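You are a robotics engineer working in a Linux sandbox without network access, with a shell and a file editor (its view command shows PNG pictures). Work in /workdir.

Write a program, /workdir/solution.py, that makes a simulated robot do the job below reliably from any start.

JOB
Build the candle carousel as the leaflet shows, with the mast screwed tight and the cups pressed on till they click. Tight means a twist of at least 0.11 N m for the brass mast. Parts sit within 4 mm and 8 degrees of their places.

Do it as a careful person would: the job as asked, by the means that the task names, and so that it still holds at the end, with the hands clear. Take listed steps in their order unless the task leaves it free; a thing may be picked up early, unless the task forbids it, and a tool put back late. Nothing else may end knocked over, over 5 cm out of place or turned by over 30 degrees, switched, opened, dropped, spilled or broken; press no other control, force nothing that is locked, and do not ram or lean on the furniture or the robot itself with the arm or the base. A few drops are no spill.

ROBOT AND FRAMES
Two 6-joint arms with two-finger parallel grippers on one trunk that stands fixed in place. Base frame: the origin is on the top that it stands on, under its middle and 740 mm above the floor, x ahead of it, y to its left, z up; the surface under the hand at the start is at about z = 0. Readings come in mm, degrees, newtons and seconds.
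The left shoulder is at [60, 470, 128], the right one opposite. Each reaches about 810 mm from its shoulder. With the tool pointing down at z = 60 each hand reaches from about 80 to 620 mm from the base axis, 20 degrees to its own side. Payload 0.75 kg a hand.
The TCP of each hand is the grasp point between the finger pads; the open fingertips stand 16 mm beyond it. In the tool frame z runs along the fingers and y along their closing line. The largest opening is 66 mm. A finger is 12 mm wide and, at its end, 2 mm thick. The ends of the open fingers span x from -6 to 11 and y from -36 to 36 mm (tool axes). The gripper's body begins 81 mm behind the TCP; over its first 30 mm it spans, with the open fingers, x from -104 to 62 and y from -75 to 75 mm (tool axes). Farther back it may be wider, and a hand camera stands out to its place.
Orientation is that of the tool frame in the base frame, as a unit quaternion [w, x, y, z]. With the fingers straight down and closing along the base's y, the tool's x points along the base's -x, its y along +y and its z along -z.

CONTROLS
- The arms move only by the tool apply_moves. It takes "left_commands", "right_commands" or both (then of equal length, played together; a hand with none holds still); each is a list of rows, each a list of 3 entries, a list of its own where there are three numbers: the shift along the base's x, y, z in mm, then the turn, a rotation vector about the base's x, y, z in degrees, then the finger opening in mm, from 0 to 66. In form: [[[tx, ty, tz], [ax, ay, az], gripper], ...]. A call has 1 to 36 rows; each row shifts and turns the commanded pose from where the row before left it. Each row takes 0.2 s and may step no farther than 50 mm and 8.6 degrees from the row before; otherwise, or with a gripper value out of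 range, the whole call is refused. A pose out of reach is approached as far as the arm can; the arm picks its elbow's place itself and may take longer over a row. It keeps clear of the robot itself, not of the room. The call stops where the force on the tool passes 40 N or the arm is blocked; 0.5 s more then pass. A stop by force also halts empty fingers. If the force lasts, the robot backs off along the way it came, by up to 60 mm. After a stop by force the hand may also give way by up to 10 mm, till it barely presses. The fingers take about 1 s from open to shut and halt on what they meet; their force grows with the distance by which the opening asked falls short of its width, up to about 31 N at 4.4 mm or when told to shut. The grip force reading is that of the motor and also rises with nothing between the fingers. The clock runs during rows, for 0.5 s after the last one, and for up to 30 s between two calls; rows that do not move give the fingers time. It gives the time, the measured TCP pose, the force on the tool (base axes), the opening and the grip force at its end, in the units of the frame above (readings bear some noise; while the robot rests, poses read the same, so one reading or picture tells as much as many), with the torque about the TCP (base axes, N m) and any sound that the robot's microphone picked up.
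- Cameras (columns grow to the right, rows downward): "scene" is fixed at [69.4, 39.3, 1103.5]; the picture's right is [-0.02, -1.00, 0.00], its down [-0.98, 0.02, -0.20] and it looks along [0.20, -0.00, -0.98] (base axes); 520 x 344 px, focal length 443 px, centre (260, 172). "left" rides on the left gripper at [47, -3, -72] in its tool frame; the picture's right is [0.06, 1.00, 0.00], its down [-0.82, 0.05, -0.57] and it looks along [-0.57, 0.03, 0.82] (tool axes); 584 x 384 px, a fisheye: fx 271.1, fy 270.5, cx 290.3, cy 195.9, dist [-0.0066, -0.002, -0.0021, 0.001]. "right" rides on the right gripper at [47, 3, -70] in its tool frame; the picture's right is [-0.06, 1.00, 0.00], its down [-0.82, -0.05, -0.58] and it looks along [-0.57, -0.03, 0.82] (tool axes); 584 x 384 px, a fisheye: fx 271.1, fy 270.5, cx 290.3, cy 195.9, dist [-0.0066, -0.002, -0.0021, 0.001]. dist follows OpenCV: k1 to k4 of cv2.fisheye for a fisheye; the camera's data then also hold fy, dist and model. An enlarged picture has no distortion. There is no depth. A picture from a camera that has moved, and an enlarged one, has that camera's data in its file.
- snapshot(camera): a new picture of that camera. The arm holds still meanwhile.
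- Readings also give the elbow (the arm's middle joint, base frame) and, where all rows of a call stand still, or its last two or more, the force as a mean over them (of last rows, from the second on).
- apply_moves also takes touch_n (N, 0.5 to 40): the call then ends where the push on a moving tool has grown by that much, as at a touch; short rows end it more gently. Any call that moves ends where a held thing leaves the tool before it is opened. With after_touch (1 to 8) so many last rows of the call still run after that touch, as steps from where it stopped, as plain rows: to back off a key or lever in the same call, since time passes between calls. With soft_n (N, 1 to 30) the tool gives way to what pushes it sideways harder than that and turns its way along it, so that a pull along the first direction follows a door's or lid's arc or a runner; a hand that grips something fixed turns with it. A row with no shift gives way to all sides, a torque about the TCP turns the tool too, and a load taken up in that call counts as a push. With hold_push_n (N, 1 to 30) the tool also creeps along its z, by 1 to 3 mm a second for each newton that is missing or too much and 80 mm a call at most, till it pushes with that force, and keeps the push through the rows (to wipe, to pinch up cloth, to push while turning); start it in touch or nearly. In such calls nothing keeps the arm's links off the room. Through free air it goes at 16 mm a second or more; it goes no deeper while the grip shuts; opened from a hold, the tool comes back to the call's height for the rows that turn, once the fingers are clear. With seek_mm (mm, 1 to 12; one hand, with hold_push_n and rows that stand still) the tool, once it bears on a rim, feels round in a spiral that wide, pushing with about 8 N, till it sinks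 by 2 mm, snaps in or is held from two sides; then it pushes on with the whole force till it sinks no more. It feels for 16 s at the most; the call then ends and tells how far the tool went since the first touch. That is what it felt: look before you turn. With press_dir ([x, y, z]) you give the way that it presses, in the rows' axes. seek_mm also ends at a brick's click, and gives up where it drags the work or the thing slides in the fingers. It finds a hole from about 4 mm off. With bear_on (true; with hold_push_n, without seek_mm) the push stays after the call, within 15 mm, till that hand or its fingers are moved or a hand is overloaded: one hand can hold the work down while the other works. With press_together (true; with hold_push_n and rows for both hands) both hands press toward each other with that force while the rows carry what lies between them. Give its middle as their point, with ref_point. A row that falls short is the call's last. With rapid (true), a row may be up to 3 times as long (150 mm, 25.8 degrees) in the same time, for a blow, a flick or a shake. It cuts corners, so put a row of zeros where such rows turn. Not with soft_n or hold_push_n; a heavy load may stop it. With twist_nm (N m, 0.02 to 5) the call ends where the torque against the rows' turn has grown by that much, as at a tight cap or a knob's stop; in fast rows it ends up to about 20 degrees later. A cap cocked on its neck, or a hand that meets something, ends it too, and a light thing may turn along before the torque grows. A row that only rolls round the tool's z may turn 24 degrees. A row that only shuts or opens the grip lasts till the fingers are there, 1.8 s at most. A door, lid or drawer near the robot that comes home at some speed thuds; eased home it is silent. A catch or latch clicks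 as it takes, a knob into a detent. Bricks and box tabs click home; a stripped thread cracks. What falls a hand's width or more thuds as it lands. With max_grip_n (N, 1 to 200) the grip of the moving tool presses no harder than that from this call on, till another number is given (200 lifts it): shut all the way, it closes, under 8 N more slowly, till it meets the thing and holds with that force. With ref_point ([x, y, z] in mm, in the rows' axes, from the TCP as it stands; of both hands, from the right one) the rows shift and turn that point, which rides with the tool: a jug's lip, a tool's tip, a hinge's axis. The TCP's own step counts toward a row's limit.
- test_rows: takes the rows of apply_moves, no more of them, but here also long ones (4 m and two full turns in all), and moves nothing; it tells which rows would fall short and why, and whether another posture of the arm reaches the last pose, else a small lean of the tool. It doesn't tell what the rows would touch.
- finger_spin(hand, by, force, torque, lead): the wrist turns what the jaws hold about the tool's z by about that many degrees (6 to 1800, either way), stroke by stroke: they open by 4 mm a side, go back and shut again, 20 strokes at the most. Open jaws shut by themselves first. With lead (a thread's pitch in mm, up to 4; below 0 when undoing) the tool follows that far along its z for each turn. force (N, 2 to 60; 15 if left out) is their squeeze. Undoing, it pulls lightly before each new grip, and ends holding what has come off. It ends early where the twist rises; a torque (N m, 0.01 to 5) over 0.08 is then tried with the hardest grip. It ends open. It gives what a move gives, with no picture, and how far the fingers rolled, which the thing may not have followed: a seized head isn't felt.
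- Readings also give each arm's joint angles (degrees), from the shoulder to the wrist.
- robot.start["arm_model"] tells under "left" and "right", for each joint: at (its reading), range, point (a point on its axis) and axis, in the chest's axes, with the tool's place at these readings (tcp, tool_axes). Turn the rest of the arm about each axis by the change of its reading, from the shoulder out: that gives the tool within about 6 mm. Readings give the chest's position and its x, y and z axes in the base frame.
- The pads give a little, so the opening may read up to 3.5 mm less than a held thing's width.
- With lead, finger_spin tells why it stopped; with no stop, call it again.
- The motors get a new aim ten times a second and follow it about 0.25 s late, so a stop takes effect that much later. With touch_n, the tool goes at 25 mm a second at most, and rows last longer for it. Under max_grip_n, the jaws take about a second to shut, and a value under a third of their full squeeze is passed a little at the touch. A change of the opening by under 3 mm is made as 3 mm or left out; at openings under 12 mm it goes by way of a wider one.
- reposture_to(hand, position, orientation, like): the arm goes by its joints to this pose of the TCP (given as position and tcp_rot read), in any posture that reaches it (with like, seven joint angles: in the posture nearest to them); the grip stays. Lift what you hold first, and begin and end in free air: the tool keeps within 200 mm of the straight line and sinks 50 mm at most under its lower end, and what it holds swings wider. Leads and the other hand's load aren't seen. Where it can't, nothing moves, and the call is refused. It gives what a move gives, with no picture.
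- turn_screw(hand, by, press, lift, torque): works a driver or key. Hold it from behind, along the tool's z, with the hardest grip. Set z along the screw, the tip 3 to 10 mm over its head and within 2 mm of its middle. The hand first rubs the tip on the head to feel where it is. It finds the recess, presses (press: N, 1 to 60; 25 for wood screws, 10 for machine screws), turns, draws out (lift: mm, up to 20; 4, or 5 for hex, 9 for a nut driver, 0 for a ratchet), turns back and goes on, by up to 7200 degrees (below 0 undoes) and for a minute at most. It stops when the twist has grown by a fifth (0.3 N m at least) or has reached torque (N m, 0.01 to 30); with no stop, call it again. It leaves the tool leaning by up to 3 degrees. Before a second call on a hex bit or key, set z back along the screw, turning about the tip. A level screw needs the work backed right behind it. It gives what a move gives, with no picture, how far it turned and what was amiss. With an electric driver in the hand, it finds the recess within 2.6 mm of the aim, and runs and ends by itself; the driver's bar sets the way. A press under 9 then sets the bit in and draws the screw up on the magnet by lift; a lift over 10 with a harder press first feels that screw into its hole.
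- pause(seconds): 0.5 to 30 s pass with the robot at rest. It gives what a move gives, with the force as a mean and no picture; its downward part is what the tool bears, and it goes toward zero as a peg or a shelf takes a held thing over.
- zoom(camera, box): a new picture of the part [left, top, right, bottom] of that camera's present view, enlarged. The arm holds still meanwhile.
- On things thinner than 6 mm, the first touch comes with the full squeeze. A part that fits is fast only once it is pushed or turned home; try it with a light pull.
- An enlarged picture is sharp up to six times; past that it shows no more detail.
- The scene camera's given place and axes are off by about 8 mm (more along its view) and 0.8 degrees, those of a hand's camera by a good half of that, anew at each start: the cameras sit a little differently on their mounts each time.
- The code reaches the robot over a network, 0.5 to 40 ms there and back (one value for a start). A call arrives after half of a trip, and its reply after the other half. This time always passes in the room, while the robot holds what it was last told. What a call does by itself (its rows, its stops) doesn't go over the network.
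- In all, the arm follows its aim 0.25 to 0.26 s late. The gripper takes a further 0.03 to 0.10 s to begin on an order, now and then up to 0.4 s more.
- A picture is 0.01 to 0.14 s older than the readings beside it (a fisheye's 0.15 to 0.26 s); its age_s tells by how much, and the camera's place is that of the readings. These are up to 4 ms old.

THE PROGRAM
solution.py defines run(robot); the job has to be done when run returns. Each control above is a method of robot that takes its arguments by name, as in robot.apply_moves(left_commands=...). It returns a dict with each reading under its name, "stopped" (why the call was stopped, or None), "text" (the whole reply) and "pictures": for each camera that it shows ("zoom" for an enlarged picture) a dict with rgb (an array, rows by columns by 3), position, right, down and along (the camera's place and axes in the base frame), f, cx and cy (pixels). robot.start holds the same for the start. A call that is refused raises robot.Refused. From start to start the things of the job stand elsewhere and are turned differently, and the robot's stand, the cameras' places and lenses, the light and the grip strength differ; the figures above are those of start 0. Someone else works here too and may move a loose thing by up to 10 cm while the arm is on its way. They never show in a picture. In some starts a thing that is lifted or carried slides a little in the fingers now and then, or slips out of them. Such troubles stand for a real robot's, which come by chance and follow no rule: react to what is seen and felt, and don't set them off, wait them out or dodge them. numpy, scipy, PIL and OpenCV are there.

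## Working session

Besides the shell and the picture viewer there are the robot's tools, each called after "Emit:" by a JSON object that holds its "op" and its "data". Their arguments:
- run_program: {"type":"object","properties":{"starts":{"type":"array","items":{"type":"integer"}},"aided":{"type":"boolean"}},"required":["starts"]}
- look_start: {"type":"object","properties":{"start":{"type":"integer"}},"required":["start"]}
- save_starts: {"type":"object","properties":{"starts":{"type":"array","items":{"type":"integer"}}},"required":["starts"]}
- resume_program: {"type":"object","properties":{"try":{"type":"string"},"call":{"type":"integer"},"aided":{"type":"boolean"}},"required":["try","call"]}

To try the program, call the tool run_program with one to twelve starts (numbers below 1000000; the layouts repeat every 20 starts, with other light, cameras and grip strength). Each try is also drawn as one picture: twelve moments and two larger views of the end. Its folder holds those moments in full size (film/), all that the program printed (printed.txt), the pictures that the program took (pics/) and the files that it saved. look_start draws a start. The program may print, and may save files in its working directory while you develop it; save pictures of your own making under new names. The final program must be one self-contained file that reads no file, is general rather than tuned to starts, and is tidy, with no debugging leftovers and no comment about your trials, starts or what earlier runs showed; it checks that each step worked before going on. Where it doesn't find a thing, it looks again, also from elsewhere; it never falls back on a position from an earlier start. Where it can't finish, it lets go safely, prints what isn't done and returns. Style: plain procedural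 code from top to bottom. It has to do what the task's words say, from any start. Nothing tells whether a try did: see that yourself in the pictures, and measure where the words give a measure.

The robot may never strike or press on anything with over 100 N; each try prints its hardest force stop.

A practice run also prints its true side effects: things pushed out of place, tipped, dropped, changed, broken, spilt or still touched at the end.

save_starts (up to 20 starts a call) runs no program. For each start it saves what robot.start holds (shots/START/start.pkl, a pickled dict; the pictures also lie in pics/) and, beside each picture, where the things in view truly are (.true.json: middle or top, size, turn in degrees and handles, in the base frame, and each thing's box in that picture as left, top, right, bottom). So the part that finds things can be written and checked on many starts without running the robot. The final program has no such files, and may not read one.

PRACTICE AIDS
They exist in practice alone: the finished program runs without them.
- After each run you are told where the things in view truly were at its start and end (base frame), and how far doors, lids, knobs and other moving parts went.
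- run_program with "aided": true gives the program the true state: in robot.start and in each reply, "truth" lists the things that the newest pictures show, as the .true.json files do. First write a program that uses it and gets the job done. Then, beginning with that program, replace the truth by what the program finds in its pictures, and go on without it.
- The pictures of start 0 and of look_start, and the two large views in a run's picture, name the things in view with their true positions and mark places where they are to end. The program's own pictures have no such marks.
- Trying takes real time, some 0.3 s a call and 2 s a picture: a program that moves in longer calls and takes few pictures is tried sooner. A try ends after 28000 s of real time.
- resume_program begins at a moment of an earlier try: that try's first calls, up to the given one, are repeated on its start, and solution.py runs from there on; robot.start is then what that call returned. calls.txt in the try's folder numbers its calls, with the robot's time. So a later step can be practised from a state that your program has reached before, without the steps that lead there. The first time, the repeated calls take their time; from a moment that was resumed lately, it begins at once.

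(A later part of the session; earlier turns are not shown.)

```bash
cd /workdir && cat src/30_see.py src/35_shapes.py
```

```text
# ---------------------------------------------------------------- cameras and outlines

def view_of(hand, picture):
    """A picture with what is needed to project into it."""
    fisheye = picture.get("model") == "fisheye"
    return {"hand": hand, "joints": solve(hand, read_pose(hand)), "opening": opening(hand),
            "image": picture["rgb"].astype(np.float32), "pose": tool_pose(hand) @ ARM[hand]["mount"],
            "screens": [(fingers(opening(hand), 0.6), tool_pose(hand))],
            "focal": np.array([picture["f"], picture.get("fy", picture["f"])]),
            "centre": np.array([picture["cx"], picture["cy"]]) - 0.5,
            "bend": np.r_[picture["dist"][::-1], 1.0] if fisheye else None}


def project(view, points):
    p = carry(inverse(view["pose"]), points)
    if view["bend"] is None:
        scale = 1 / np.maximum(p[..., 2], 1e-3)
    else:
        off = np.hypot(p[..., 0], p[..., 1]) + 1e-9
        angle = np.arctan2(off, p[..., 2])
        scale = angle * np.polyval(view["bend"], angle**2) / off
    return view["centre"] + view["focal"] * p[..., :2] * scale[..., None]


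def rays(view, pixels):
    xy = (np.asarray(pixels, float) - view["centre"]) / view["focal"]
    off = np.linalg.norm(xy, axis=-1, keepdims=True) + 1e-9
    angle = np.arctan(off)
    if view["bend"] is not None:
        for _ in range(5):
            angle = off / np.polyval(view["bend"], np.minimum(angle, 1.4) ** 2)
    return np.concatenate([np.sin(angle) * xy / off, np.cos(angle)], -1) @ view["pose"][:3, :3].T


def on_level(view, pixels, height):
    ray, eye = rays(view, pixels), view["pose"][:3, 3]
    return eye + ray * (height - eye[2]) / np.minimum(ray[..., 2:], -1e-3)


def in_picture(view, pixels, border=4):
    rows, columns = view["image"].shape[:2]
    inside = (pixels > border).all(-1) & (pixels < [columns - 1 - border, rows - 1 - border]).all(-1)
    if view["bend"] is not None:
        inside &= np.linalg.norm(pixels - view["centre"], axis=-1) < 280
    return inside


def snapshot(hand):
    return view_of(hand, call("snapshot", camera=hand)["pictures"][hand])


def close_up(hand, points, border=12):
    """An enlarged picture round these points."""
    wide = dict(ARM[hand]["lens"], pose=tool_pose(hand) @ ARM[hand]["mount"])
    pixels = np.clip(project(wide, points), [20, 0], [564, 384])
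    half = np.clip((pixels.max(0) - pixels.min(0)).max() / 2 + border, 40, 190)
    middle = np.clip((pixels.max(0) + pixels.min(0)) / 2, half, np.array([584, 384]) - half)
    box = np.r_[middle - half, middle + half].round().astype(int).tolist()
    return view_of(hand, call("zoom", camera=hand, box=box)["pictures"]["zoom"])


def turned(profile, step, at=(0, 0, 0)):
    """A solid of revolution; a profile row is radius, height and how well that crease shows."""
    return {"profile": np.array(profile, float), "step": step, "at": np.array(at, float)}


def faceted(faces, step, edges=None):
    """A solid of flat faces, each of which is seen whole from its middle."""
    faces = [np.array(face, float) for face in faces]
    sides = [(face[i - 1], face[i], face.mean(0)) for face in faces for i in range(len(face))]
    if edges is None:
        edges = {tuple(((a + b) / 2).round(2)): (a, b) for a, b, _ in sides}.values()
    points, tangents = [], []
    for a, b in edges:
        count = int(np.linalg.norm(b - a) / step + 0.5)
        points += [a + (b - a) * (i + 0.5) / count for i in range(count)]
        tangents += [unit(b - a)] * count
    return {"triangles": np.array(sides), "points": np.array(points), "tangents": np.array(tangents)}


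def hides(model, points, eye):
    """Which of the points the model hides from the eye, all in the model's frame."""
    hidden = np.zeros(len(points), bool)
    way = eye - points
    for solid in model:
        if "profile" in solid:
            (r0, z0), (r1, z1) = solid["profile"][:-1, :2].T, solid["profile"][1:, :2].T
            z1 = np.where(np.abs(z1 - z0) < 1e-3, z0 + 1e-3, z1)
            (px, py, pz), (dx, dy, dz) = (points - solid["at"]).T[:, :, None], way.T[:, :, None]
            slope = (r1 - r0) / (z1 - z0)
            m, n = r0 + slope * (pz - z0), slope * dz
            a, b, c = dx * dx + dy * dy - n * n, px * dx + py * dy - m * n, px * px + py * py - m * m
            root = np.sqrt(np.maximum(b * b - a * c, 0))
            for sign in (-1, 1):
                t = (sign * root - b) / (a + 1e-12)
                share = (pz + t * dz - z0) / (z1 - z0)
                hidden |= ((root > 0) & (t > 0) & (t < 1) & (share >= 0) & (share <= 1)).any(1)
        else:
            a, b, c = np.moveaxis(solid["triangles"] - eye, 1, 0)
            volume = np.sum(np.cross(a, b) * c, 1)
            shares = np.stack([-way @ np.cross(u, v).T for u, v in ((b, c), (c, a), (a, b))]) / (volume + 1e-12)
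            hidden |= ((shares >= 0).all(0) & (shares.sum(0) > 1.002)).any(1)
    return hidden


def turned_outline(solid, eye, coarse):
    """Silhouette and creases of a solid of revolution, as points, tangents and weights."""
    profile, step, eye = solid["profile"], solid["step"] * coarse, eye - solid["at"]
    along = unit(np.diff(profile[:, :2], axis=0))
    normal = along[:, ::-1] * [1, -1]
    out, bearing = np.hypot(eye[0], eye[1]), np.arctan2(eye[1], eye[0])
    rows = []
    for i, (nr, nz) in enumerate(normal):
        count = int(np.linalg.norm(profile[i + 1, :2] - profile[i, :2]) / step + 0.5)
        if nr > 0.05 and count:
            r, z = np.linspace(profile[i, :2], profile[i + 1, :2], 2 * count + 1)[1::2].T
            cosine = (nr * r + nz * (z - eye[2])) / (nr * out + 1e-9)
            for sign in (-1, 1):
                rows.append(np.broadcast_arrays(r, z, bearing + sign * np.arccos(np.clip(cosine, -1, 1)),
                                                nr, nz, 0.0, *along[i], np.abs(cosine) < 0.97))
        r, z, crease = profile[i]
        if i and r > 0.3:
            angle = np.linspace(0, 2 * np.pi, max(8, int(2 * np.pi * r / step)), endpoint=False)
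            one, two = [n[0] * (out * np.cos(angle - bearing) - r) + n[1] * (eye[2] - z) > 0 for n in normal[i - 1:i + 1]]
            rows.append(np.broadcast_arrays(r, z, angle, *unit(normal[i - 1] + normal[i]), 1.0, 0.0, 0.0,
                                            np.where(one != two, crease >= 0, max(crease, 0) * one)))
    rows = np.hstack([np.array(row, float) for row in rows])
    r, z, angle, nr, nz, round_, tr, tz, weight = rows[:, rows[-1] > 0, None]
    radial = np.hstack([np.cos(angle), np.sin(angle), 0 * angle])
    points = solid["at"] + (r + 0.02 * nr) * radial + (z + 0.02 * nz) * UP
    return points, round_ * np.cross(UP, radial) + tr * radial + tz * UP, weight[:, 0]


def outline(view, model, pose, screens=(), coarse=1.0):
    """The model's edges that the view shows: points and tangents in its own frame, and weights."""
    eye = carry(inverse(pose), view["pose"][:3, 3])
    parts = [turned_outline(solid, eye, coarse) if "profile" in solid else
             (solid["points"], solid["tangents"], np.ones(len(solid["points"]))) for solid in model]
    points, tangents, weights = (np.concatenate(column) for column in zip(*parts))
    keep = in_picture(view, project(view, carry(pose, points))) & ~hides(model, points, eye)
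    for screen, place in (*view["screens"], *screens):
        keep[keep] = ~hides(screen, carry(inverse(place) @ pose, points[keep]), carry(inverse(place), view["pose"][:3, 3]))
    return points[keep], tangents[keep], weights[keep]


def pixel_normals(view, pose, points, tangents):
    pixels = project(view, carry(pose, points))
    along = unit(project(view, carry(pose, points + 0.1 * tangents)) - pixels)
    return pixels, along[:, ::-1] * [-1, 1]


def nearest_edges(view, pixels, normals, spread):
    """For each outline pixel, the offset along its normal to the likeliest edge, and that edge's strength."""
    offsets = np.arange(-3 * spread - 3, 3 * spread + 3.01, 0.5)
    colours = 0
    for aside in (-1.5, 0, 1.5):
        at = pixels[:, None] + offsets[:, None] * normals[:, None] + aside * normals[:, None, ::-1] * [1, -1]
        colours = colours + cv2.remap(view["image"], at.astype(np.float32), None, cv2.INTER_LINEAR,
                                      borderMode=cv2.BORDER_REPLICATE) / 3
    slope = 2 * np.linalg.norm(gaussian_filter1d(colours, 2, axis=1, order=1), axis=2)
    strength = slope / (gaussian_filter1d(colours.mean(2), 4, axis=1) + 40)
    peak = strength == maximum_filter1d(strength, 3, axis=1)
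    peak[:, :3] = peak[:, -3:] = False
    merit = peak * np.minimum(strength, 0.12) * np.exp(-0.5 * (offsets / spread) ** 2)
    row, best = np.arange(len(pixels)), np.clip(merit.argmax(1), 1, len(offsets) - 2)
    a, b, c = strength[row, best - 1], strength[row, best], strength[row, best + 1]
    return offsets[best] + np.clip(0.25 * (a - c) / np.minimum(a - 2 * b + c, -1e-9), -0.5, 0.5), b * peak[row, best]


def refine(views, model, pose, prior, screens=(), spreads=(6, 4, 3, 2, 1.5, 1.5)):
    """Draws the model's outline onto the edges in the views.

    prior is a frame, the pose expected there, and how far the thing may be from that along and about
    the frame's axes. Returns the pose and the share of the outline that lies on an edge.
    """
    pivot, expected, leeway = prior
    support = 0.0
    for spread in spreads:
        lines, offsets, weights = [], [], []
        for view in views:
            points, tangents, weight = outline(view, model, pose, screens)
            if len(points) < 8:
                continue
            pixels, normals = pixel_normals(view, pose, points, tangents)
            offset, strength = nearest_edges(view, pixels, normals, spread)
            nudged = [project(view, carry(pivot @ twist(0.01 * six) @ inverse(pivot) @ pose, points)) for six in np.eye(6)]
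            lines.append(np.stack([np.sum((p - pixels) * normals, 1) for p in nudged], 1) / 0.01)
            offsets.append(offset)
            weights.append(np.c_[weight, np.minimum(strength / 0.04, 1)])
        if not lines:
            return pose, 0.0
        slopes, offset, (weight, clear) = np.vstack(lines), np.concatenate(offsets), np.vstack(weights).T
        astray = twist_of(inverse(pivot) @ pose @ inverse(expected) @ pivot)
        stiffness = np.diag((1.0 + spread) ** 2 / np.square(leeway))
        step = np.zeros(6)
        for scale in (1.0, 0.6, 0.4, 0.4):
            trust = weight * clear / (1 + ((offset - slopes @ step) / (scale * spread)) ** 2) ** 2
            step = np.linalg.solve(slopes.T @ (trust[:, None] * slopes) + stiffness,
                                   slopes.T @ (trust * offset) - stiffness @ astray)
        pose = pivot @ twist(step) @ inverse(pivot) @ pose
        support = np.sum(weight * clear * np.exp(-0.5 * ((offset - slopes @ step) / 0.9) ** 2)) / max(weight.sum(), 30)
    return pose, support


def shifted_guesses(view, model, guesses, reach, screens=(), keep=4):
    """Slides each guess across the picture by up to reach mm and returns the best matches."""
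    eye = view["pose"][:3, 3]
    middle = np.mean([carry(guesses[0], s["at"] + UP * s["profile"][:, 1].mean() if "profile" in s else s["points"].mean(0))
                      for s in model], axis=0)
    far, spot = np.linalg.norm(middle - eye), project(view, middle)
    pixel = far * np.linalg.norm(rays(view, spot + [1, 0]) - rays(view, spot))
    shrink = int(np.clip(round(reach / pixel / 16), 1, 4))
    cells = int(reach / pixel / shrink) + 1
    small = cv2.resize(view["image"], None, fx=1 / shrink, fy=1 / shrink, interpolation=cv2.INTER_AREA)
    small = cv2.GaussianBlur(small, (0, 0), 0.8)
    gx, gy = (cv2.Sobel(small, cv2.CV_32F, *order) / 8 / (small.mean(2, keepdims=True) + 40) for order in ((1, 0), (0, 1)))
    size = np.sqrt(np.sum(gx * gx + gy * gy, 2)) + 1e-6
    answers = []
    for angle in np.arange(12) * np.pi / 12:
        match = np.linalg.norm(gx * np.cos(angle) + gy * np.sin(angle), axis=2) / size
        answer = cv2.GaussianBlur((size / (size + 0.05) * match**8).astype(np.float32), (0, 0), 0.8)
        answers.append(np.pad(answer - 0.7 * cv2.blur(answer, (15, 15)), cells + 1))
    found = []
    for guess in guesses:
        points, tangents, weights = outline(view, model, guess, screens, 1.5)
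        if len(points) < 8:
            continue
        pixels, normals = pixel_normals(view, guess, points, tangents)
        kinds = np.round(np.arctan2(normals[:, 1], normals[:, 0]) / np.pi * 12).astype(int) % 12
        score = np.zeros((2 * cells + 1, 2 * cells + 1), np.float32)
        for (x, y), kind, weight in zip(np.round((pixels + 0.5) / shrink + 0.5).astype(int), kinds, weights / (weights.sum() + 10)):
            score += np.float32(weight) * answers[kind][y:y + 2 * cells + 1, x:x + 2 * cells + 1]
        for _ in range(2):
            y, x = np.unravel_index(score.argmax(), score.shape)
            shift = far * (rays(view, spot + shrink * (np.array([x, y]) - cells)) - rays(view, spot))
            found.append((-score[y, x], len(found), moved(guess, shift)))
            score[max(y - 3, 0):y + 4, max(x - 3, 0):x + 4] = -1
    return [pose for _, _, pose in sorted(found)[:keep]]


def locate(views, model, guesses, reach, prior, screens=(), good=0.78, rounds=4):
    """The best pose near the guesses, and its support."""
    pivot, _, leeway = prior
    chance = np.random.default_rng(0)
    starts, best = guesses[:1] + shifted_guesses(views[0], model, guesses, reach, screens, 3), (guesses[0], 0.0)
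    for _ in range(rounds):
        fits = [refine(views, model, pose, prior, screens, (12, 7, 4, 2.5)) for pose in starts]
        fit = refine(views, model, max(fits, key=lambda fit: fit[1])[0], prior, screens, (4, 2.5, 1.5, 1.5))
        best = max(best, fit, key=lambda fit: fit[1])
        if best[1] > good:
            break
        shaken = [pivot @ twist(chance.normal(size=6) * np.minimum(leeway, 4) * 0.7) @ inverse(pivot) @ pose
                  for pose in [best[0], guesses[0]] * 4]
        starts = shaken[:3] + shifted_guesses(views[0], model, shaken, reach, screens, 3)
    return best


# ---------------------------------------------------------------- shapes, each with its origin under its foot

BASE_TOP, STUD_TOP, PEG_TOP, PEG_CIRCLE = 13.0, 24.0, 20.8, 47.1
PEGS = [PEG_CIRCLE * heading(120 * k) for k in range(3)]
DISC = turned([(0, 3, 0), (75, 3, -1), (75, 10.5, 0), (72, 13, 0), (0, 13, 0)], 3.0)
STUD = turned([(0, 13, 0), (3, 13, -1), (3, 22.8, 0), (1.9, 24, 0.5), (0, 24, 0)], 0.8)
PEG_SOLIDS = [turned([(0, 13, 0), (3.92, 13, -1), (3.92, 19.3, 0.5), (2.8, 20.8, 0.5), (0, 20.8, 0)], 0.8, at) for at in PEGS]
BASE = [DISC, STUD] + PEG_SOLIDS


def prism(one, two, step):
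    return faceted([one, two] + [[one[i - 1], one[i], two[i], two[i - 1]] for i in range(len(one))], step)


def box(half_x, half_y, height):
    foot = np.array([(-half_x, -half_y, 0), (half_x, -half_y, 0), (half_x, half_y, 0), (-half_x, half_y, 0)])
    return prism(foot, foot + height * UP, 2.5)


BLADE = np.array([(9, -3.5, 0), (56, -15.5, 0), (62, -11, 0), (62, 11, 0), (56, 15.5, 0), (9, 3.5, 0)]) @ about(0, 25).T + 11.3 * UP
BLADES = [BLADE @ about(2, 45 * k).T for k in range(8)]
STAR = np.array([about(0, 36 * k) @ UP * (10.6 if k % 2 else 23.7) + 36 * UP for k in range(10)])
SHAPES = {
    "base": BASE,
    "mast": [turned([(0, 0, 0), (12, 0, 0), (12, 11.5, 0.3), (5.95, 17.5, 0.2), (5.95, 85, -1), (9.45, 89, 0.3), (9.45, 118, 0.5),
                     (4, 123, 0.3), (2.47, 123, 0), (2.47, 148, 0.3), (0, 150, 0)], 1.0)],
    "cup": [turned([(0, 0, 0), (15.9, 0, 0), (15.9, 8.9, -1), (19, 8.9, 0), (19, 10.9, 0.5), (9.48, 11, 0.3), (9.48, 28.5, 0.5),
                    (8.96, 29, 0), (8.17, 29, 0.5), (6.97, 27.7, 1), (6.97, 12, 0), (0, 12, 0)], 0.8)],
    "candle": [turned([(0, 0, 0), (6.42, 0, 0), (6.42, 70.9, 0.5), (2.45, 75, 0.2), (0.58, 75, 0), (0.58, 81.8, 0), (0, 81.8, 0)], 0.8)],
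    "fan": [turned([(0, 0, 0), (9, 0, 0), (9, 26, 0.7), (9, 39.55, 0.5), (8.55, 40, 0), (4.7, 40, 1), (3.47, 38.75, 1),
                    (3.47, 26, 0), (0, 26, 0)], 0.7),
            faceted(BLADES, 3.0, [(blade[i], blade[i + 1]) for blade in BLADES for i in (0, 2, 4)])],
    "star": [prism(STAR + [4.85, 0, 0], STAR - [4.85, 0, 0], 1.5), turned([(0, 0, 0), (3, 0, 0), (3, 25, -1), (0, 25, 0)], 0.7)],
    "block": [box(20, 20, 18)],
    "rack": [box(20, 75, 26)]}

FINGER_TIP = np.array([(7.7, 0, 16), (-2.3, 0, 16), (-2.3, 1.55, 16), (7.7, 1.55, 16)])
FINGER_ROOT = np.array([(24, 5.6, -45), (-23.3, 5.6, -45), (-23.3, 26.5, -45), (20.5, 26.7, -45)])


def fingers(width, swell=0.0):
    """Both fingers in the tool frame, with the edges that the hand's camera sees against the room."""
    model = []
    for side in (-1, 1):
        growth = swell * np.array([(1, -1, 1), (-1, -1, 1), (-1, 1, 1), (1, 1, 1)])
        tip, root = [(ring + growth + [0, width / 2, 0]) * [1, side, 1] for ring in (FINGER_TIP, FINGER_ROOT)]
        faces = [tip, root] + [[tip[i - 1], tip[i], root[i], root[i - 1]] for i in range(4)]
        edges = [(tip[0], tip[1]), (tip[1], (tip[1] + root[1]) / 2), (tip[3], (2 * tip[3] + root[3]) / 3)]
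        model.append(faceted(faces, 0.8, edges))
    return model
```

```bash
cd /workdir && cat src/38_plan.py src/40_calib.py
```

```text
# ---------------------------------------------------------------- keeping clear of things

FINGER_BOXES = np.array([[(-6, 0, 4), (11, 6.5, 16)], [(-12, 1, -12), (15.5, 13, 4)], [(-18, 2, -28), (20, 20, -12)],
                         [(-26, 4, -81), (24, 27, -28)]], float)
HAND_BOXES = np.array([[(-25, 0, -105), (25, 75, -81)], [(38, 0, -92), (64, 17, -62)], [(-35, 0, -235), (35, 38, -105)],
                       [(-120, 0, -140), (-30, 25, -88)]], float)
PARK = {hand: frame([280, 360 * SIDE[hand], 300], tool_axes(-70 * SIDE[hand], 25)) for hand in HANDS}
POLE = np.array([(0, 0, z, 55 if z < 50 else 30) for z in range(0, 700, 35)], float)


def column(radius, low, high, at=(0, 0)):
    return [(*at, z, radius) for z in np.linspace(low, high, int((high - low) / radius) + 2)]


def ring(count, reach, height, radius):
    return [(*(reach * heading(360 * k / count))[:2], height, radius) for k in range(count)]


BALLS = {"base": ring(16, 58, 4, 18) + ring(6, 28, 4, 18) + [(0, 0, 10, 15)],
         "mast": [(0, 0, 6, 14)] + column(7, 15, 86) + column(10.5, 92, 116) + column(3.5, 126, 148),
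         "cup": ring(8, 11, 6, 9) + [(0, 0, 22, 12)],
         "candle": column(7.3, 5, 70) + [(0, 0, 79, 3)],
         "fan": ring(20, 50, 10, 12) + ring(10, 28, 10, 11) + column(10, 6, 34),
         "star": [(0, 0, 38, 14), (0, 0, 54, 7), (0, 18, 43, 7), (0, -18, 43, 7), (0, 11, 22, 7), (0, -11, 22, 7), (0, 0, 4, 4)],
         "block": [(x, y, 7, 13) for x in (-11, 0, 11) for y in (-11, 0, 11)],
         "rack": [(x, y, 15, 13) for x in (-11, 11) for y in range(-66, 67, 12)]}


def balls_of(kind, pose):
    balls = np.array(BALLS[kind], float)
    return np.c_[carry(pose, balls[:, :3]), balls[:, 3]]


def hand_boxes(width):
    return np.concatenate([FINGER_BOXES + [0, width / 2, 0], HAND_BOXES])


def pose_of(name):
    for hand in HANDS:
        if ARM[hand]["load"] == name:
            return tool_pose(hand) @ THINGS[name]["in hand"]
    return THINGS[name]["pose"]


def obstacles(without=()):
    """Balls that cover the known things and the camera's pole."""
    return np.vstack([POLE] + [balls_of(thing["kind"], pose_of(name)) for name, thing in THINGS.items() if name not in without])


def arm_balls(hand):
    pose, elbow, wrist = chain(hand, true_joints(hand))
    balls = [(*carry(pose, at), radius) for at, radius in (((0, 0, -10), 50), ((0, 0, -80), 80), ((-75, 0, -115), 55), ((0, 0, -150), 55))]
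    return balls + [(*at, 45) for at in np.linspace(wrist, elbow, 7)]


def ease(hand, q):
    """How far the arm is from its limits and from sticking out sideways, in degrees or their worth."""
    wrist = chain(hand, q)[2] - SHOULDER[hand]
    outward = SIDE[hand] * max(UPPER_ARM[2] * np.sin(np.radians(q[0])) * np.sin(np.radians(q[1])), wrist[1], key=lambda y: SIDE[hand] * y)
    return min((q - JOINT_LOW).min(), (JOINT_HIGH - q).min(), (604 - np.linalg.norm(wrist)) / 2.5,
               (np.hypot(*wrist[:2]) - 175) / 3, (72 - outward) / 2)


def room(hand, q, balls, width, floor=0.0, load=None):
    """The least gap that the arm and its load leave to the balls, the floor and the leaflet behind the base."""
    pose, elbow, wrist = chain(hand, q)
    boxes = hand_boxes(width)
    local = carry(inverse(pose), balls[:, :3])
    local[:, 1] = np.abs(local[:, 1])
    outside = np.maximum(np.maximum(boxes[:, 0] - local[:, None], local[:, None] - boxes[:, 1]), 0)
    gaps = [np.linalg.norm(outside, axis=2).min(1) - balls[:, 3]]
    share = np.clip((balls[:, :3] - wrist) @ (elbow - wrist) / FOREARM**2, 0, 1)
    gaps.append(np.linalg.norm(balls[:, :3] - wrist - np.outer(share, elbow - wrist), axis=1) - balls[:, 3] - 38)
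    corners = np.vstack([np.c_[boxes[:, i, 0], side * boxes[:, 1, 1], boxes[:, k, 2]] for i in (0, 1) for k in (0, 1) for side in (-1, 1)])
    body = np.c_[carry(pose, corners), np.zeros(len(corners))]
    if load is not None:
        held = balls_of(load[0], pose @ load[1])
        gaps.append((np.linalg.norm(held[:, None, :3] - balls[:, :3], axis=2) - held[:, 3:] - balls[:, 3]).ravel())
        body = np.vstack([body, held])
    gaps.append(body[:, 2] - body[:, 3] - floor)
    if "base" in THINGS:
        x, _, z = THINGS["base"]["pose"][:3, 3]
        gaps.append(0.8 * (x + 140 - body[:, 0]) + 0.6 * (body[:, 2] - z) - body[:, 3])
    return np.concatenate(gaps).min()


def load_of(hand):
    name = ARM[hand]["load"]
    return name and (THINGS[name]["kind"], THINGS[name]["in hand"])


def route(hand, goal, margin=22.0, tries=500):
    """Joint angles along a free way to the goal: straight, or else by way of one or two poses between."""
    balls = np.vstack([obstacles([ARM[hand]["load"]]), arm_balls(HANDS[hand == "left"])])
    width, load, start, floor = max(opening(hand), ARM[hand]["grip"]), load_of(hand), tool_pose(hand), RUN["floor"]
    limits = [0] + [ease(hand, solve(hand, pose)) - 1 for pose in (start, goal)]
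    ends = [(pose[:3, 3], room(hand, solve(hand, pose), balls, width, floor, load)) for pose in (start, goal)]

    def free(a, b):
        path = line(hand, a, b, 20.0)
        steps = np.abs(np.diff([solve(hand, a)] + path, axis=0)).max(1)
        for i in sorted(range(len(path)), key=lambda i: i * 0.618 % 1):
            at = chain(hand, path[i])[0][:3, 3]
            need = min([margin] + [gap - 1 + 0.2 * np.linalg.norm(at - end) for end, gap in ends])
            if steps[i] > 25 or ease(hand, path[i]) < min(limits) or room(hand, path[i], balls, width, floor, load) < need:
                return None
        return path

    chance = np.random.default_rng(0)
    change = turn_of(goal[:3, :3] @ start[:3, :3].T)
    trees = [[(start, [])], [(goal, [])]]
    path = free(start, goal)
    for attempt in range(0 if path else tries):
        share, scatter = chance.uniform(-0.1, 1.1), min(20 + 2 * attempt, 160)
        at = start[:3, 3] + share * (goal[:3, 3] - start[:3, 3]) + scatter * chance.normal(size=3) * [0.7, 0.7, 0]
        at[2] += abs(chance.normal()) * (scatter + 40)
        wobble = scatter * chance.normal(size=3) * ([0, 0, 0.3] if load else [0.08, 0.08, 0.3])
        between = frame(at, turn(wobble) @ turn(change * np.clip(share, 0, 1)) @ start[:3, :3])
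        if ease(hand, solve(hand, between)) < 2:
            continue
        links = []
        for tree in trees:
            nearest = min(tree, key=lambda node: np.linalg.norm(node[0][:3, 3] - at))
            for pose, way in [tree[0]] + [nearest] * (nearest is not tree[0]):
                leg = free(between, pose)
                if leg:
                    links.append(leg + way)
                    tree.append((between, [solve(hand, between)] + links[-1]))
                    break
        if len(links) == 2:
            return links[0][::-1] + [solve(hand, between)] + links[1]
    return path


def travel(hand, goal, speed=1.0):
    """Takes the hand to the goal by a free way and tells whether it got there."""
    if not ARM[hand].get("anchored"):
        anchor(hand)
    path = route(hand, goal)
    return bool(path) and not follow(hand, path, speed)["stopped"]


def parked(hand):
    return np.linalg.norm(tool_pose(hand)[:3, 3] - PARK[hand][:3, 3]) < 40


def park(hand):
    return parked(hand) or travel(hand, PARK[hand])


def go(hand, goal):
    """Like travel, once the other hand is out of the way."""
    return park(HANDS[hand == "left"]) and travel(hand, goal)


def viewpoint(hand, target, azimuth, lean, distance):
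    """The tool's pose from which the camera sees the target above the fingers, if the hand can be there."""
    axes = tool_axes(azimuth, lean)
    pose = frame(target - axes @ (distance * turn([0, -17, 0]) @ UP + ARM[hand]["mount"][:3, 3]), axes)
    q = solve(hand, pose)
    if ease(hand, q) > 3 and room(hand, q, obstacles([ARM[hand]["load"]]), 66, RUN["floor"], load_of(hand)) > 15:
        return pose
    return None


def look_from(hand, target, azimuth, lean, distance):
    pose = viewpoint(hand, target, azimuth, lean, distance)
    if not ARM[hand]["load"]:
        ARM[hand]["grip"] = 66.0
    return pose is not None and go(hand, pose) and not wait(hand, 1)["stopped"]


# ---------------------------------------------------------------- calibrating both arms on the base

def start_arm(hand):
    picture = RUN["robot"].start["pictures"][hand]
    axes = Rotation.from_matrix(np.stack([picture["right"], picture["down"], picture["along"]], 1)).as_matrix()
    mount = inverse(read_pose(hand)) @ frame(picture["position"], axes)
    ARM[hand] = {"errors": np.zeros(8), "mount": mount, "given mount": mount, "finger mount": None,
                 "command": solve(hand, read_pose(hand)), "slack": np.zeros(6), "anchored": False,
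                 "grip": 66.0, "load": None, "sights": []}
    ARM[hand]["lens"] = view_of(hand, picture)


def find_mount(hand):
    """Places the camera on the hand by where it sees the fingers, at two openings."""
    views = []
    for width in (46, 18):
        wait(hand, 4, width)
        views.append(close_up(hand, carry(tool_pose(hand), [(10, -30, 16), (-12, 30, -10)]), 25))
    mount, poses = ARM[hand]["given mount"], []
    prior = (np.eye(4), np.eye(4), [5, 5, 5, 0.3, 0.3, 0.3])
    for view in views:
        view.update(pose=mount, screens=[])
        guesses = [frame(unit(mount[:3, 3]) * depth) for depth in (0, -5, 5, -10, 10)]
        pose, support = locate([view], fingers(view["opening"]), guesses, 13, prior)
        poses += [twist_of(pose)] * int(support > 0.5)
    wait(hand, 3, 66)
    if poses:
        ARM[hand]["mount"] = ARM[hand]["finger mount"] = inverse(twist(np.mean(poses, axis=0))) @ mount
    return bool(poses)


def adjust():
    """Fits joint errors, camera mounts and the base's pose to all sights of the base."""
    base = THINGS["base"]["pose"]
    level = frame(base[:3, 3], about(2, azimuth_of(base[:3, 0])))

    def unpack(x):
        arms = {hand: (part[:8], twist(part[8:]) @ ARM[hand]["given mount"]) for hand, part in zip(HANDS, (x[4:18], x[18:]))}
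        return level @ twist([*x[:3], 0, 0, x[3]]), arms

    def misfit(x):
        pose, arms = unpack(x)
        terms = [x[:4] / 50, x[4:] / np.tile([2, 1, 1, 3, 3, 3, 0.5, 0.5, 4, 4, 4, 0.4, 0.4, 0.4], 2)]
        for hand, (errors, mount) in arms.items():
            if ARM[hand]["finger mount"] is not None:
                terms.append(twist_of(ARM[hand]["finger mount"] @ inverse(mount)) / [0.15, 0.1, 0.3, 1, 1, 1])
            for q, seen in ARM[hand]["sights"]:
                camera = chain(hand, q + joint_error(q, errors))[0] @ mount
                terms.append(twist_of(inverse(pose) @ camera @ seen) / [0.4, 0.4, 0.5, 0.2, 0.2, 0.15])
        return np.concatenate(terms)

    x = np.concatenate([np.zeros(4)] + [np.r_[ARM[hand]["errors"], twist_of(ARM[hand]["mount"] @ inverse(ARM[hand]["given mount"]))]
                                        for hand in HANDS])
    x = least_squares(misfit, x, max_nfev=6).x
    fit = least_squares(misfit, x, loss="soft_l1", f_scale=1.5, max_nfev=15)
    THINGS["base"]["pose"], arms = unpack(fit.x)
    for hand, (errors, mount) in arms.items():
        ARM[hand].update(errors=errors, mount=mount)
    return np.sqrt(np.mean(fit.fun**2))
```

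```bash
cd /workdir && cat src/45_search.py src/47_start.py src/50_handle.py
```

```text
# ---------------------------------------------------------------- searching the table

CELL = 4.0
GRID = np.stack(np.meshgrid(np.arange(60, 600, CELL), np.arange(-520, 520, CELL), indexing="ij"), -1)
BRASS, RED, WOOD, WAX, MAT, SEEN = range(6)
COLOUR = {"base": RED, "mast": BRASS, "cup": BRASS, "candle": WAX, "fan": BRASS, "star": RED, "block": WOOD, "rack": WOOD}
HOLDER = {"candle": "rack", "star": "block"}
INVENTORY = ["fan", "mast", "rack", "block", "star", "candle 1", "candle 2", "candle 3", "cup 1", "cup 2", "cup 3"]
SURVEY = [(190, 70, 40, 0), (390, 90, 20, 5), (390, 290, 0, 10), (220, 290, 0, -5), (280, 130, 80, 20), (300, 340, -30, 5)]


def ramp(value, low, high):
    return np.clip((value - low) / (high - low), 0, 1)


def tints(view):
    """For each pixel, how much it looks like each material, and whether it shows the room and not the black hand."""
    if "tints" not in view:
        red, green, blue = np.log(cv2.GaussianBlur(view["image"], (0, 0), 0.7) + 8).transpose(2, 0, 1)
        warm, yellow = red - green, green - blue
        greenish = (warm < -0.03) & (yellow > 0.03) & (green > 3.9)
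        warm, yellow = [tone - np.median(np.r_[tone[greenish], [usual] * 500]) for tone, usual in ((warm, -0.2), (yellow, 0.18))]
        brass, scarlet, mat = ramp(yellow, 0.25, 0.52), ramp(warm, 0.6, 0.9), ramp(warm, 0.2, 0.1)
        seen = np.maximum(ramp(green, 3.6, 4.0), np.maximum(brass, scarlet))
        rest, tan = (1 - brass) * (1 - scarlet) * (1 - mat) * seen, ramp(yellow, 0.07, 0.16)
        view["tints"] = np.dstack([brass, scarlet, rest * tan, rest * (1 - tan), mat * seen * (1 - brass), seen]).astype(np.float32)
    return view["tints"]


def layer(views, height):
    """A map of the level at this height: for each cell, the share of the views that show each material there."""
    points, total = np.dstack([GRID, np.full(GRID.shape[:2], height)]), 0
    for view in views:
        way = points - view["pose"][:3, 3]
        weight = unit(way)[..., 2:] ** 2 * (way[..., 2:] < 0)
        total = total + weight * cv2.remap(tints(view), project(view, points).astype(np.float32), None, cv2.INTER_LINEAR)
    return (total / (total[..., SEEN:] + 0.15)).astype(np.float32)


def smooth(values, size):
    return cv2.GaussianBlur(values, (0, 0), size / CELL)


def find_base(views):
    """The place where a red disc of the base's size lies on the green mat, if there is one."""
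    seen = layer(views, 20.0)
    radius = CELL * np.hypot(*np.mgrid[-28:29, -28:29])
    disc, round_it = [(ring / ring.sum()).astype(np.float32) for ring in (radius < 70, (radius > 84) & (radius < 110))]
    score = cv2.filter2D(seen[..., RED], -1, disc - round_it) * cv2.filter2D(seen[..., MAT], -1, round_it)
    best = np.unravel_index(score.argmax(), score.shape)
    return frame([*GRID[best], 20.0 - BASE_TOP + 2]) if score[best] > 0.12 else None


def stances(kind):
    """The ways in which a thing may stand on the mat, over the origin."""
    spins = {"fan": range(0, 45, 9), "star": range(0, 180, 30), "block": range(0, 90, 30), "rack": range(0, 180, 15)}
    raised = {"star": 4, "candle": 6}.get(kind, 0)
    return [frame((floor_level() + raised) * UP, about(2, spin)) for spin in spins.get(kind, [0])]


def likely_places(views, kind, poses, count):
    """Free places at which the views show the kind's colour all over its body, and less of it round about."""
    layers, scores = {}, []
    for pose in poses:
        body, score = balls_of(kind, pose), 0
        for x, y, z, _ in body:
            level = 6 * round(z / 6)
            if level not in layers:
                layers[level] = layer(views, level)[..., COLOUR[kind]]
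            score = score + np.roll(layers[level], (-round(x / CELL), -round(y / CELL)), (0, 1)) / len(body)
        scores.append(smooth(score, 2) - 0.7 * smooth(score, 2.5 * body[:, 3].max()))
    score, which = np.max(scores, axis=0), np.argmax(scores, axis=0)
    score[GRID[..., 0] > THINGS["base"]["pose"][0, 3] + 145] = 0
    for name, thing in THINGS.items():
        for x, y, _, radius in balls_of(thing["kind"], pose_of(name)):
            near = np.linalg.norm(GRID - [x, y], axis=2) < radius + 6
            score[near] *= 1.1 if HOLDER.get(kind) == thing["kind"] else COLOUR[thing["kind"]] != COLOUR[kind]
    places = []
    while len(places) < count and score.max() > 0.12:
        best = np.unravel_index(score.argmax(), score.shape)
        places.append((score[best], moved(poses[which[best]], [*GRID[best], 0])))
        score[np.linalg.norm(GRID - GRID[best], axis=2) < 22] = 0
    return places


def named(kind):
    return [name for name, thing in THINGS.items() if thing["kind"] == kind]


def search(views, kind):
    """The likeliest pose of one more thing of this kind, by colour and by outline, and how sure that is."""
    best = None, 0.0
    for score, place in likely_places(views, kind, stances(kind), 3):
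        middle = balls_of(kind, place)[:, :3].mean(0)
        pixels = [project(view, middle) for view in views]
        near = [view for view, (x, y) in zip(views, pixels) if in_picture(view, np.array([x, y]), 20)
                and tints(view)[int(y) - 12:int(y) + 13, int(x) - 12:int(x) + 13, SEEN].mean() > 0.8]
        near = sorted(near, key=lambda view: np.linalg.norm(view["pose"][:3, 3] - middle))[:4]
        if near and score + 0.6 > best[1]:
            tilt = 12 if kind in ("cup", "fan") else 1
            guesses = [place] + [moved(pose, place[:3, 3] * [1, 1, 0]) for pose in stances(kind)[1:] if kind != "rack"]
            pose, support = locate(near, SHAPES[kind], guesses, 12, (place, place, [12, 12, 0.5 * tilt, tilt, tilt, 60]),
                                   screens_near(middle, near), 0.5, 2)
            if all(np.linalg.norm(pose_of(name)[:3, 3] - pose[:3, 3]) > 14 for name in named(kind)):
                best = max(best, (pose, score + support), key=lambda found: found[1])
    return best


def survey(rounds=2):
    """Looks over the whole table with both hands and enters the things that are missing."""
    views = []
    for attempt in range(rounds):
        missing = [name for name in INVENTORY if name not in THINGS]
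        if not missing:
            break
        for hand in sorted(HANDS, key=parked):
            for x, y, azimuth, lean in SURVEY:
                if look_from(hand, [x, SIDE[hand] * y, 10], -SIDE[hand] * (azimuth + 25 * attempt), lean, 370 - 40 * attempt):
                    views.append(snapshot(hand))
        RUN.setdefault("mat", layer(views, floor_level())[..., MAT])
        for name in missing:
            pose, sure = search(views, name.split()[0])
            if sure > 0.95 - 0.15 * attempt:
                THINGS[name] = {"kind": name.split()[0], "pose": pose, "built": False}
    RUN["floor"] = 35.0
    return [name for name in INVENTORY if name not in THINGS]
# ---------------------------------------------------------------- getting ready

BASE_VIEWS = [(55, 15, 290), (-10, 10, 290), (5, 30, 330), (115, 15, 290), (80, 30, 340), (55, 0, 280), (140, -10, 290),
              (30, 15, 290), (105, 35, 380), (45, 35, 380), (90, 5, 290)]


def sight_base(hand, rough):
    """A close look at the base: the view, the base's pose in it and the support."""
    pose = THINGS["base"]["pose"]
    if rough:
        pose = find_base([snapshot(hand)])
        if pose is None:
            return None, None, 0.0
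    view = close_up(hand, carry(pose, [80 * heading(a) + 10 * UP for a in range(0, 360, 30)]), 24 if rough else 14)
    spins = sorted(range(-56, 60, 8), key=abs) if rough else (0, -4, 4)
    guesses = [pose @ frame(height * UP, about(2, spin)) for spin in spins for height in (0, -10, 10)]
    return view, *locate([view], BASE, guesses, 30, (pose, pose, [20, 20, 20, 4, 4, 40 if rough else 5]), screens_for(view, "base"))


def calibrate():
    """Finds the base and calibrates both arms by it. Tells whether that worked."""
    for hand in HANDS:
        start_arm(hand)
    for hand in sorted(HANDS, key=lambda hand: -abs(read_pose(hand)[1, 3])):
        park(hand)
    for hand in HANDS:
        if not find_mount(hand) and look_from(hand, [250, 250 * SIDE[hand], 0], 0, 0, 370):
            find_mount(hand)
    pose = find_base([snapshot(hand) for hand in HANDS])
    for hand, (x, y, azimuth, lean) in itertools.product(HANDS, SURVEY):
        if pose is None and look_from(hand, [x, SIDE[hand] * y, 10], -SIDE[hand] * azimuth, lean, 370):
            pose = find_base([snapshot(hand)])
    if pose is None:
        return False
    THINGS["base"] = {"kind": "base", "pose": pose, "built": True}
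    for hand in HANDS:
        sights = ARM[hand]["sights"]
        for azimuth, lean, distance in BASE_VIEWS:
            if len(sights) < 7 and look_from(hand, carry(THINGS["base"]["pose"], BASE_TOP * UP), -SIDE[hand] * azimuth, lean, distance):
                view, pose, support = sight_base(hand, not sights)
                if support > 0.6:
                    if not any(ARM[either]["sights"] for either in HANDS):
                        THINGS["base"]["pose"] = pose
                    spin = azimuth_of(pose[:3, 0]) - azimuth_of(THINGS["base"]["pose"][:3, 0])
                    sights.append((view["joints"], inverse(view["pose"]) @ pose @ frame(axes=about(2, -120 * round(spin / 120)))))
                    adjust()
    return all(len(ARM[hand]["sights"]) >= 3 for hand in HANDS)


# ---------------------------------------------------------------- looking at one thing

def screens_near(point, views, but=None):
    """The known things that may hide this point from the views."""
    way = np.vstack([np.linspace(point, view["pose"][:3, 3], 8) for view in views])
    return [(SHAPES[thing["kind"]], pose_of(name)) for name, thing in THINGS.items() if name not in (but, "base")
            and np.linalg.norm(balls_of(thing["kind"], pose_of(name))[:, None, :3] - way, axis=2).min() < 90]


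def screens_for(view, name):
    return screens_near(extent(name).mean(0), [view], name)


def extent(name):
    balls = balls_of(THINGS[name]["kind"], pose_of(name))
    return np.vstack([balls[:, :3] + balls[:, 3:] * way for way in np.vstack([np.eye(3), -np.eye(3)])])


def sight(view, name, reach, leeway):
    """Where the view shows a thing that is near its known place, and how well."""
    pose = pose_of(name)
    return locate([view], SHAPES[THINGS[name]["kind"]], [pose], reach, (pose, pose, leeway), screens_for(view, name))


def sight_load(hand):
    """Measures how the load sits in the hand."""
    name = ARM[hand]["load"]
    view, pose, tool, thing = close_up(hand, extent(name)), pose_of(name), tool_pose(hand), THINGS[name]
    pivot = tool @ frame(GRIPS[thing["kind"]]["pinch"])
    pose, support = locate([view], SHAPES[thing["kind"]], [pose], 6, (pivot, pose, [3, 1, 3, 1, 5, 3]), screens_for(view, name))
    if support > 0.4:
        thing["in hand"] = inverse(tool) @ pose
    return support


def inspect(name, reach, leeway, looks=3):
    """Goes to look at a thing from the sides that show most of it. Returns its pose and the support."""
    kind, pose, middle = THINGS[name]["kind"], pose_of(name), extent(name).mean(0)
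    options = []
    for hand, azimuth, lean in itertools.product(HANDS, range(-180, 180, 30), (15, 35, 50)):
        tool = viewpoint(hand, middle, azimuth, lean, 240 if kind == "mast" else 200)
        if tool is not None and not any(ARM[either]["load"] for either in HANDS if either != hand):
            view = dict(ARM[hand]["lens"], pose=tool @ ARM[hand]["mount"], screens=[])
            shown = outline(view, SHAPES[kind], pose, screens_for(view, name), 2.0)[2].sum()
            options.append((shown * (1 + 0.3 * (not parked(hand))) + 0.1 * ease(hand, solve(hand, tool)), hand, azimuth, lean))
    best = pose, 0.0
    while options and looks and best[1] < 0.6:
        _, hand, azimuth, lean = max(options)
        options = [option for option in options if abs((option[2] - azimuth + 180) % 360 - 180) > 40]
        if look_from(hand, middle, azimuth, lean, 240 if kind == "mast" else 200):
            best = max(best, sight(close_up(hand, extent(name), 12 + reach), name, reach, leeway), key=lambda fit: fit[1])
            looks -= 1
    return best


# ---------------------------------------------------------------- choosing a grip

# height of the grip on the part, that point in the tool frame, the opening beforehand, the width, the lean preferred
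GRIPS = {"mast": {"height": 96, "pinch": (0, 0, 12), "open": 44, "width": 18.9, "force": 200, "lean": 0, "symmetry": 15},
         "cup": {"height": 21, "pinch": (2.5, 0, 12), "open": 40, "width": 19.0, "force": 200, "lean": 30, "symmetry": 15},
         "candle": {"height": 56, "pinch": (2, 0, 9), "open": 34, "width": 12.8, "force": 20, "lean": 25, "symmetry": 15},
         "fan": {"height": 28, "pinch": (2, 0, 12), "open": 40, "width": 18.0, "force": 200, "lean": 20, "symmetry": 45},
         "star": {"height": 35, "pinch": (2, 0, 10), "open": 32, "width": 9.7, "force": 20, "lean": 20, "symmetry": 180}}
LEANS = range(0, 61, 10)
AZIMUTHS = range(-180, 180, 15)


def grip_pose(kind, pose, azimuth, lean):
    """The tool's pose on a part; azimuth and lean count in the part's own frame."""
    axes = tool_axes(azimuth, lean)
    return pose @ frame(GRIPS[kind]["height"] * UP - axes @ GRIPS[kind]["pinch"], axes)


def backed(pose, distance):
    return moved(pose, -distance * pose[:3, 2])


def grip_merit(hand, kind, pose, azimuth, lean, balls):
    """Above 0 where the hand can come to the part, hold it and raise it; the more the safer."""
    grip = grip_pose(kind, pose, azimuth, lean)
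    joints = [solve(hand, at) for at in (grip, backed(grip, 45), moved(grip, 40 * pose[:3, 2]))]
    merit = min(ease(hand, q) for q in joints)
    if merit > 0:
        merit = min(merit, *(room(hand, q, balls, GRIPS[kind]["open"], floor_level() - 8) - 3 for q in joints))
    return merit


def floor_level():
    return THINGS["base"]["pose"][2, 3]


def merits(name, pose, without):
    """The merit of every grip on the part at this pose, by hand, lean and azimuth."""
    kind, balls = THINGS[name]["kind"], obstacles([name, *without])
    return np.array([[[grip_merit(hand, kind, pose, azimuth, lean, balls) if kind != "star" or abs(azimuth) == 90 else -99.0
                       for azimuth in AZIMUTHS] for lean in LEANS] for hand in HANDS])


def best_move(kind, taking, putting, symmetry):
    """The best grip that serves at both ends: its worth, hand, lean, azimuth, and the spin of the part on the way."""
    options = []
    for spin in range(-180, 180, symmetry):
        there = np.roll(putting, -spin // AZIMUTHS.step, axis=2)
        worth = np.minimum(np.minimum(taking, there), 14) + 0.05 * (np.minimum(taking, 25) + np.minimum(there, 25))
        worth -= 0.05 * np.abs(np.array(LEANS) - GRIPS[kind]["lean"])[:, None] + abs(spin) / 150
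        hand, lean, azimuth = np.unravel_index(worth.argmax(), worth.shape)
        options.append((worth.max(), HANDS[hand], LEANS[lean], AZIMUTHS[azimuth], spin))
    return max(options)


def free_spots(name):
    """Places on the bare mat round the base where the part could stand."""
    kind, base, balls = THINGS[name]["kind"], THINGS["base"]["pose"], obstacles([name])
    spots = []
    for reach, azimuth in itertools.product((125, 185), range(0, 360, 30)):
        spot = frame(carry(base, reach * heading(azimuth)))
        body = balls_of(kind, spot)
        gap = (np.linalg.norm(body[:, None, :3] - balls[:, :3], axis=2) - body[:, 3:] - balls[:, 3]).min()
        under = np.linalg.norm(GRID - spot[:2, 3], axis=2) < 28
        if gap > 18 and under.any() and np.percentile(RUN["mat"][under], 3) > 0.55:
            spots.append(spot)
    return spots
```

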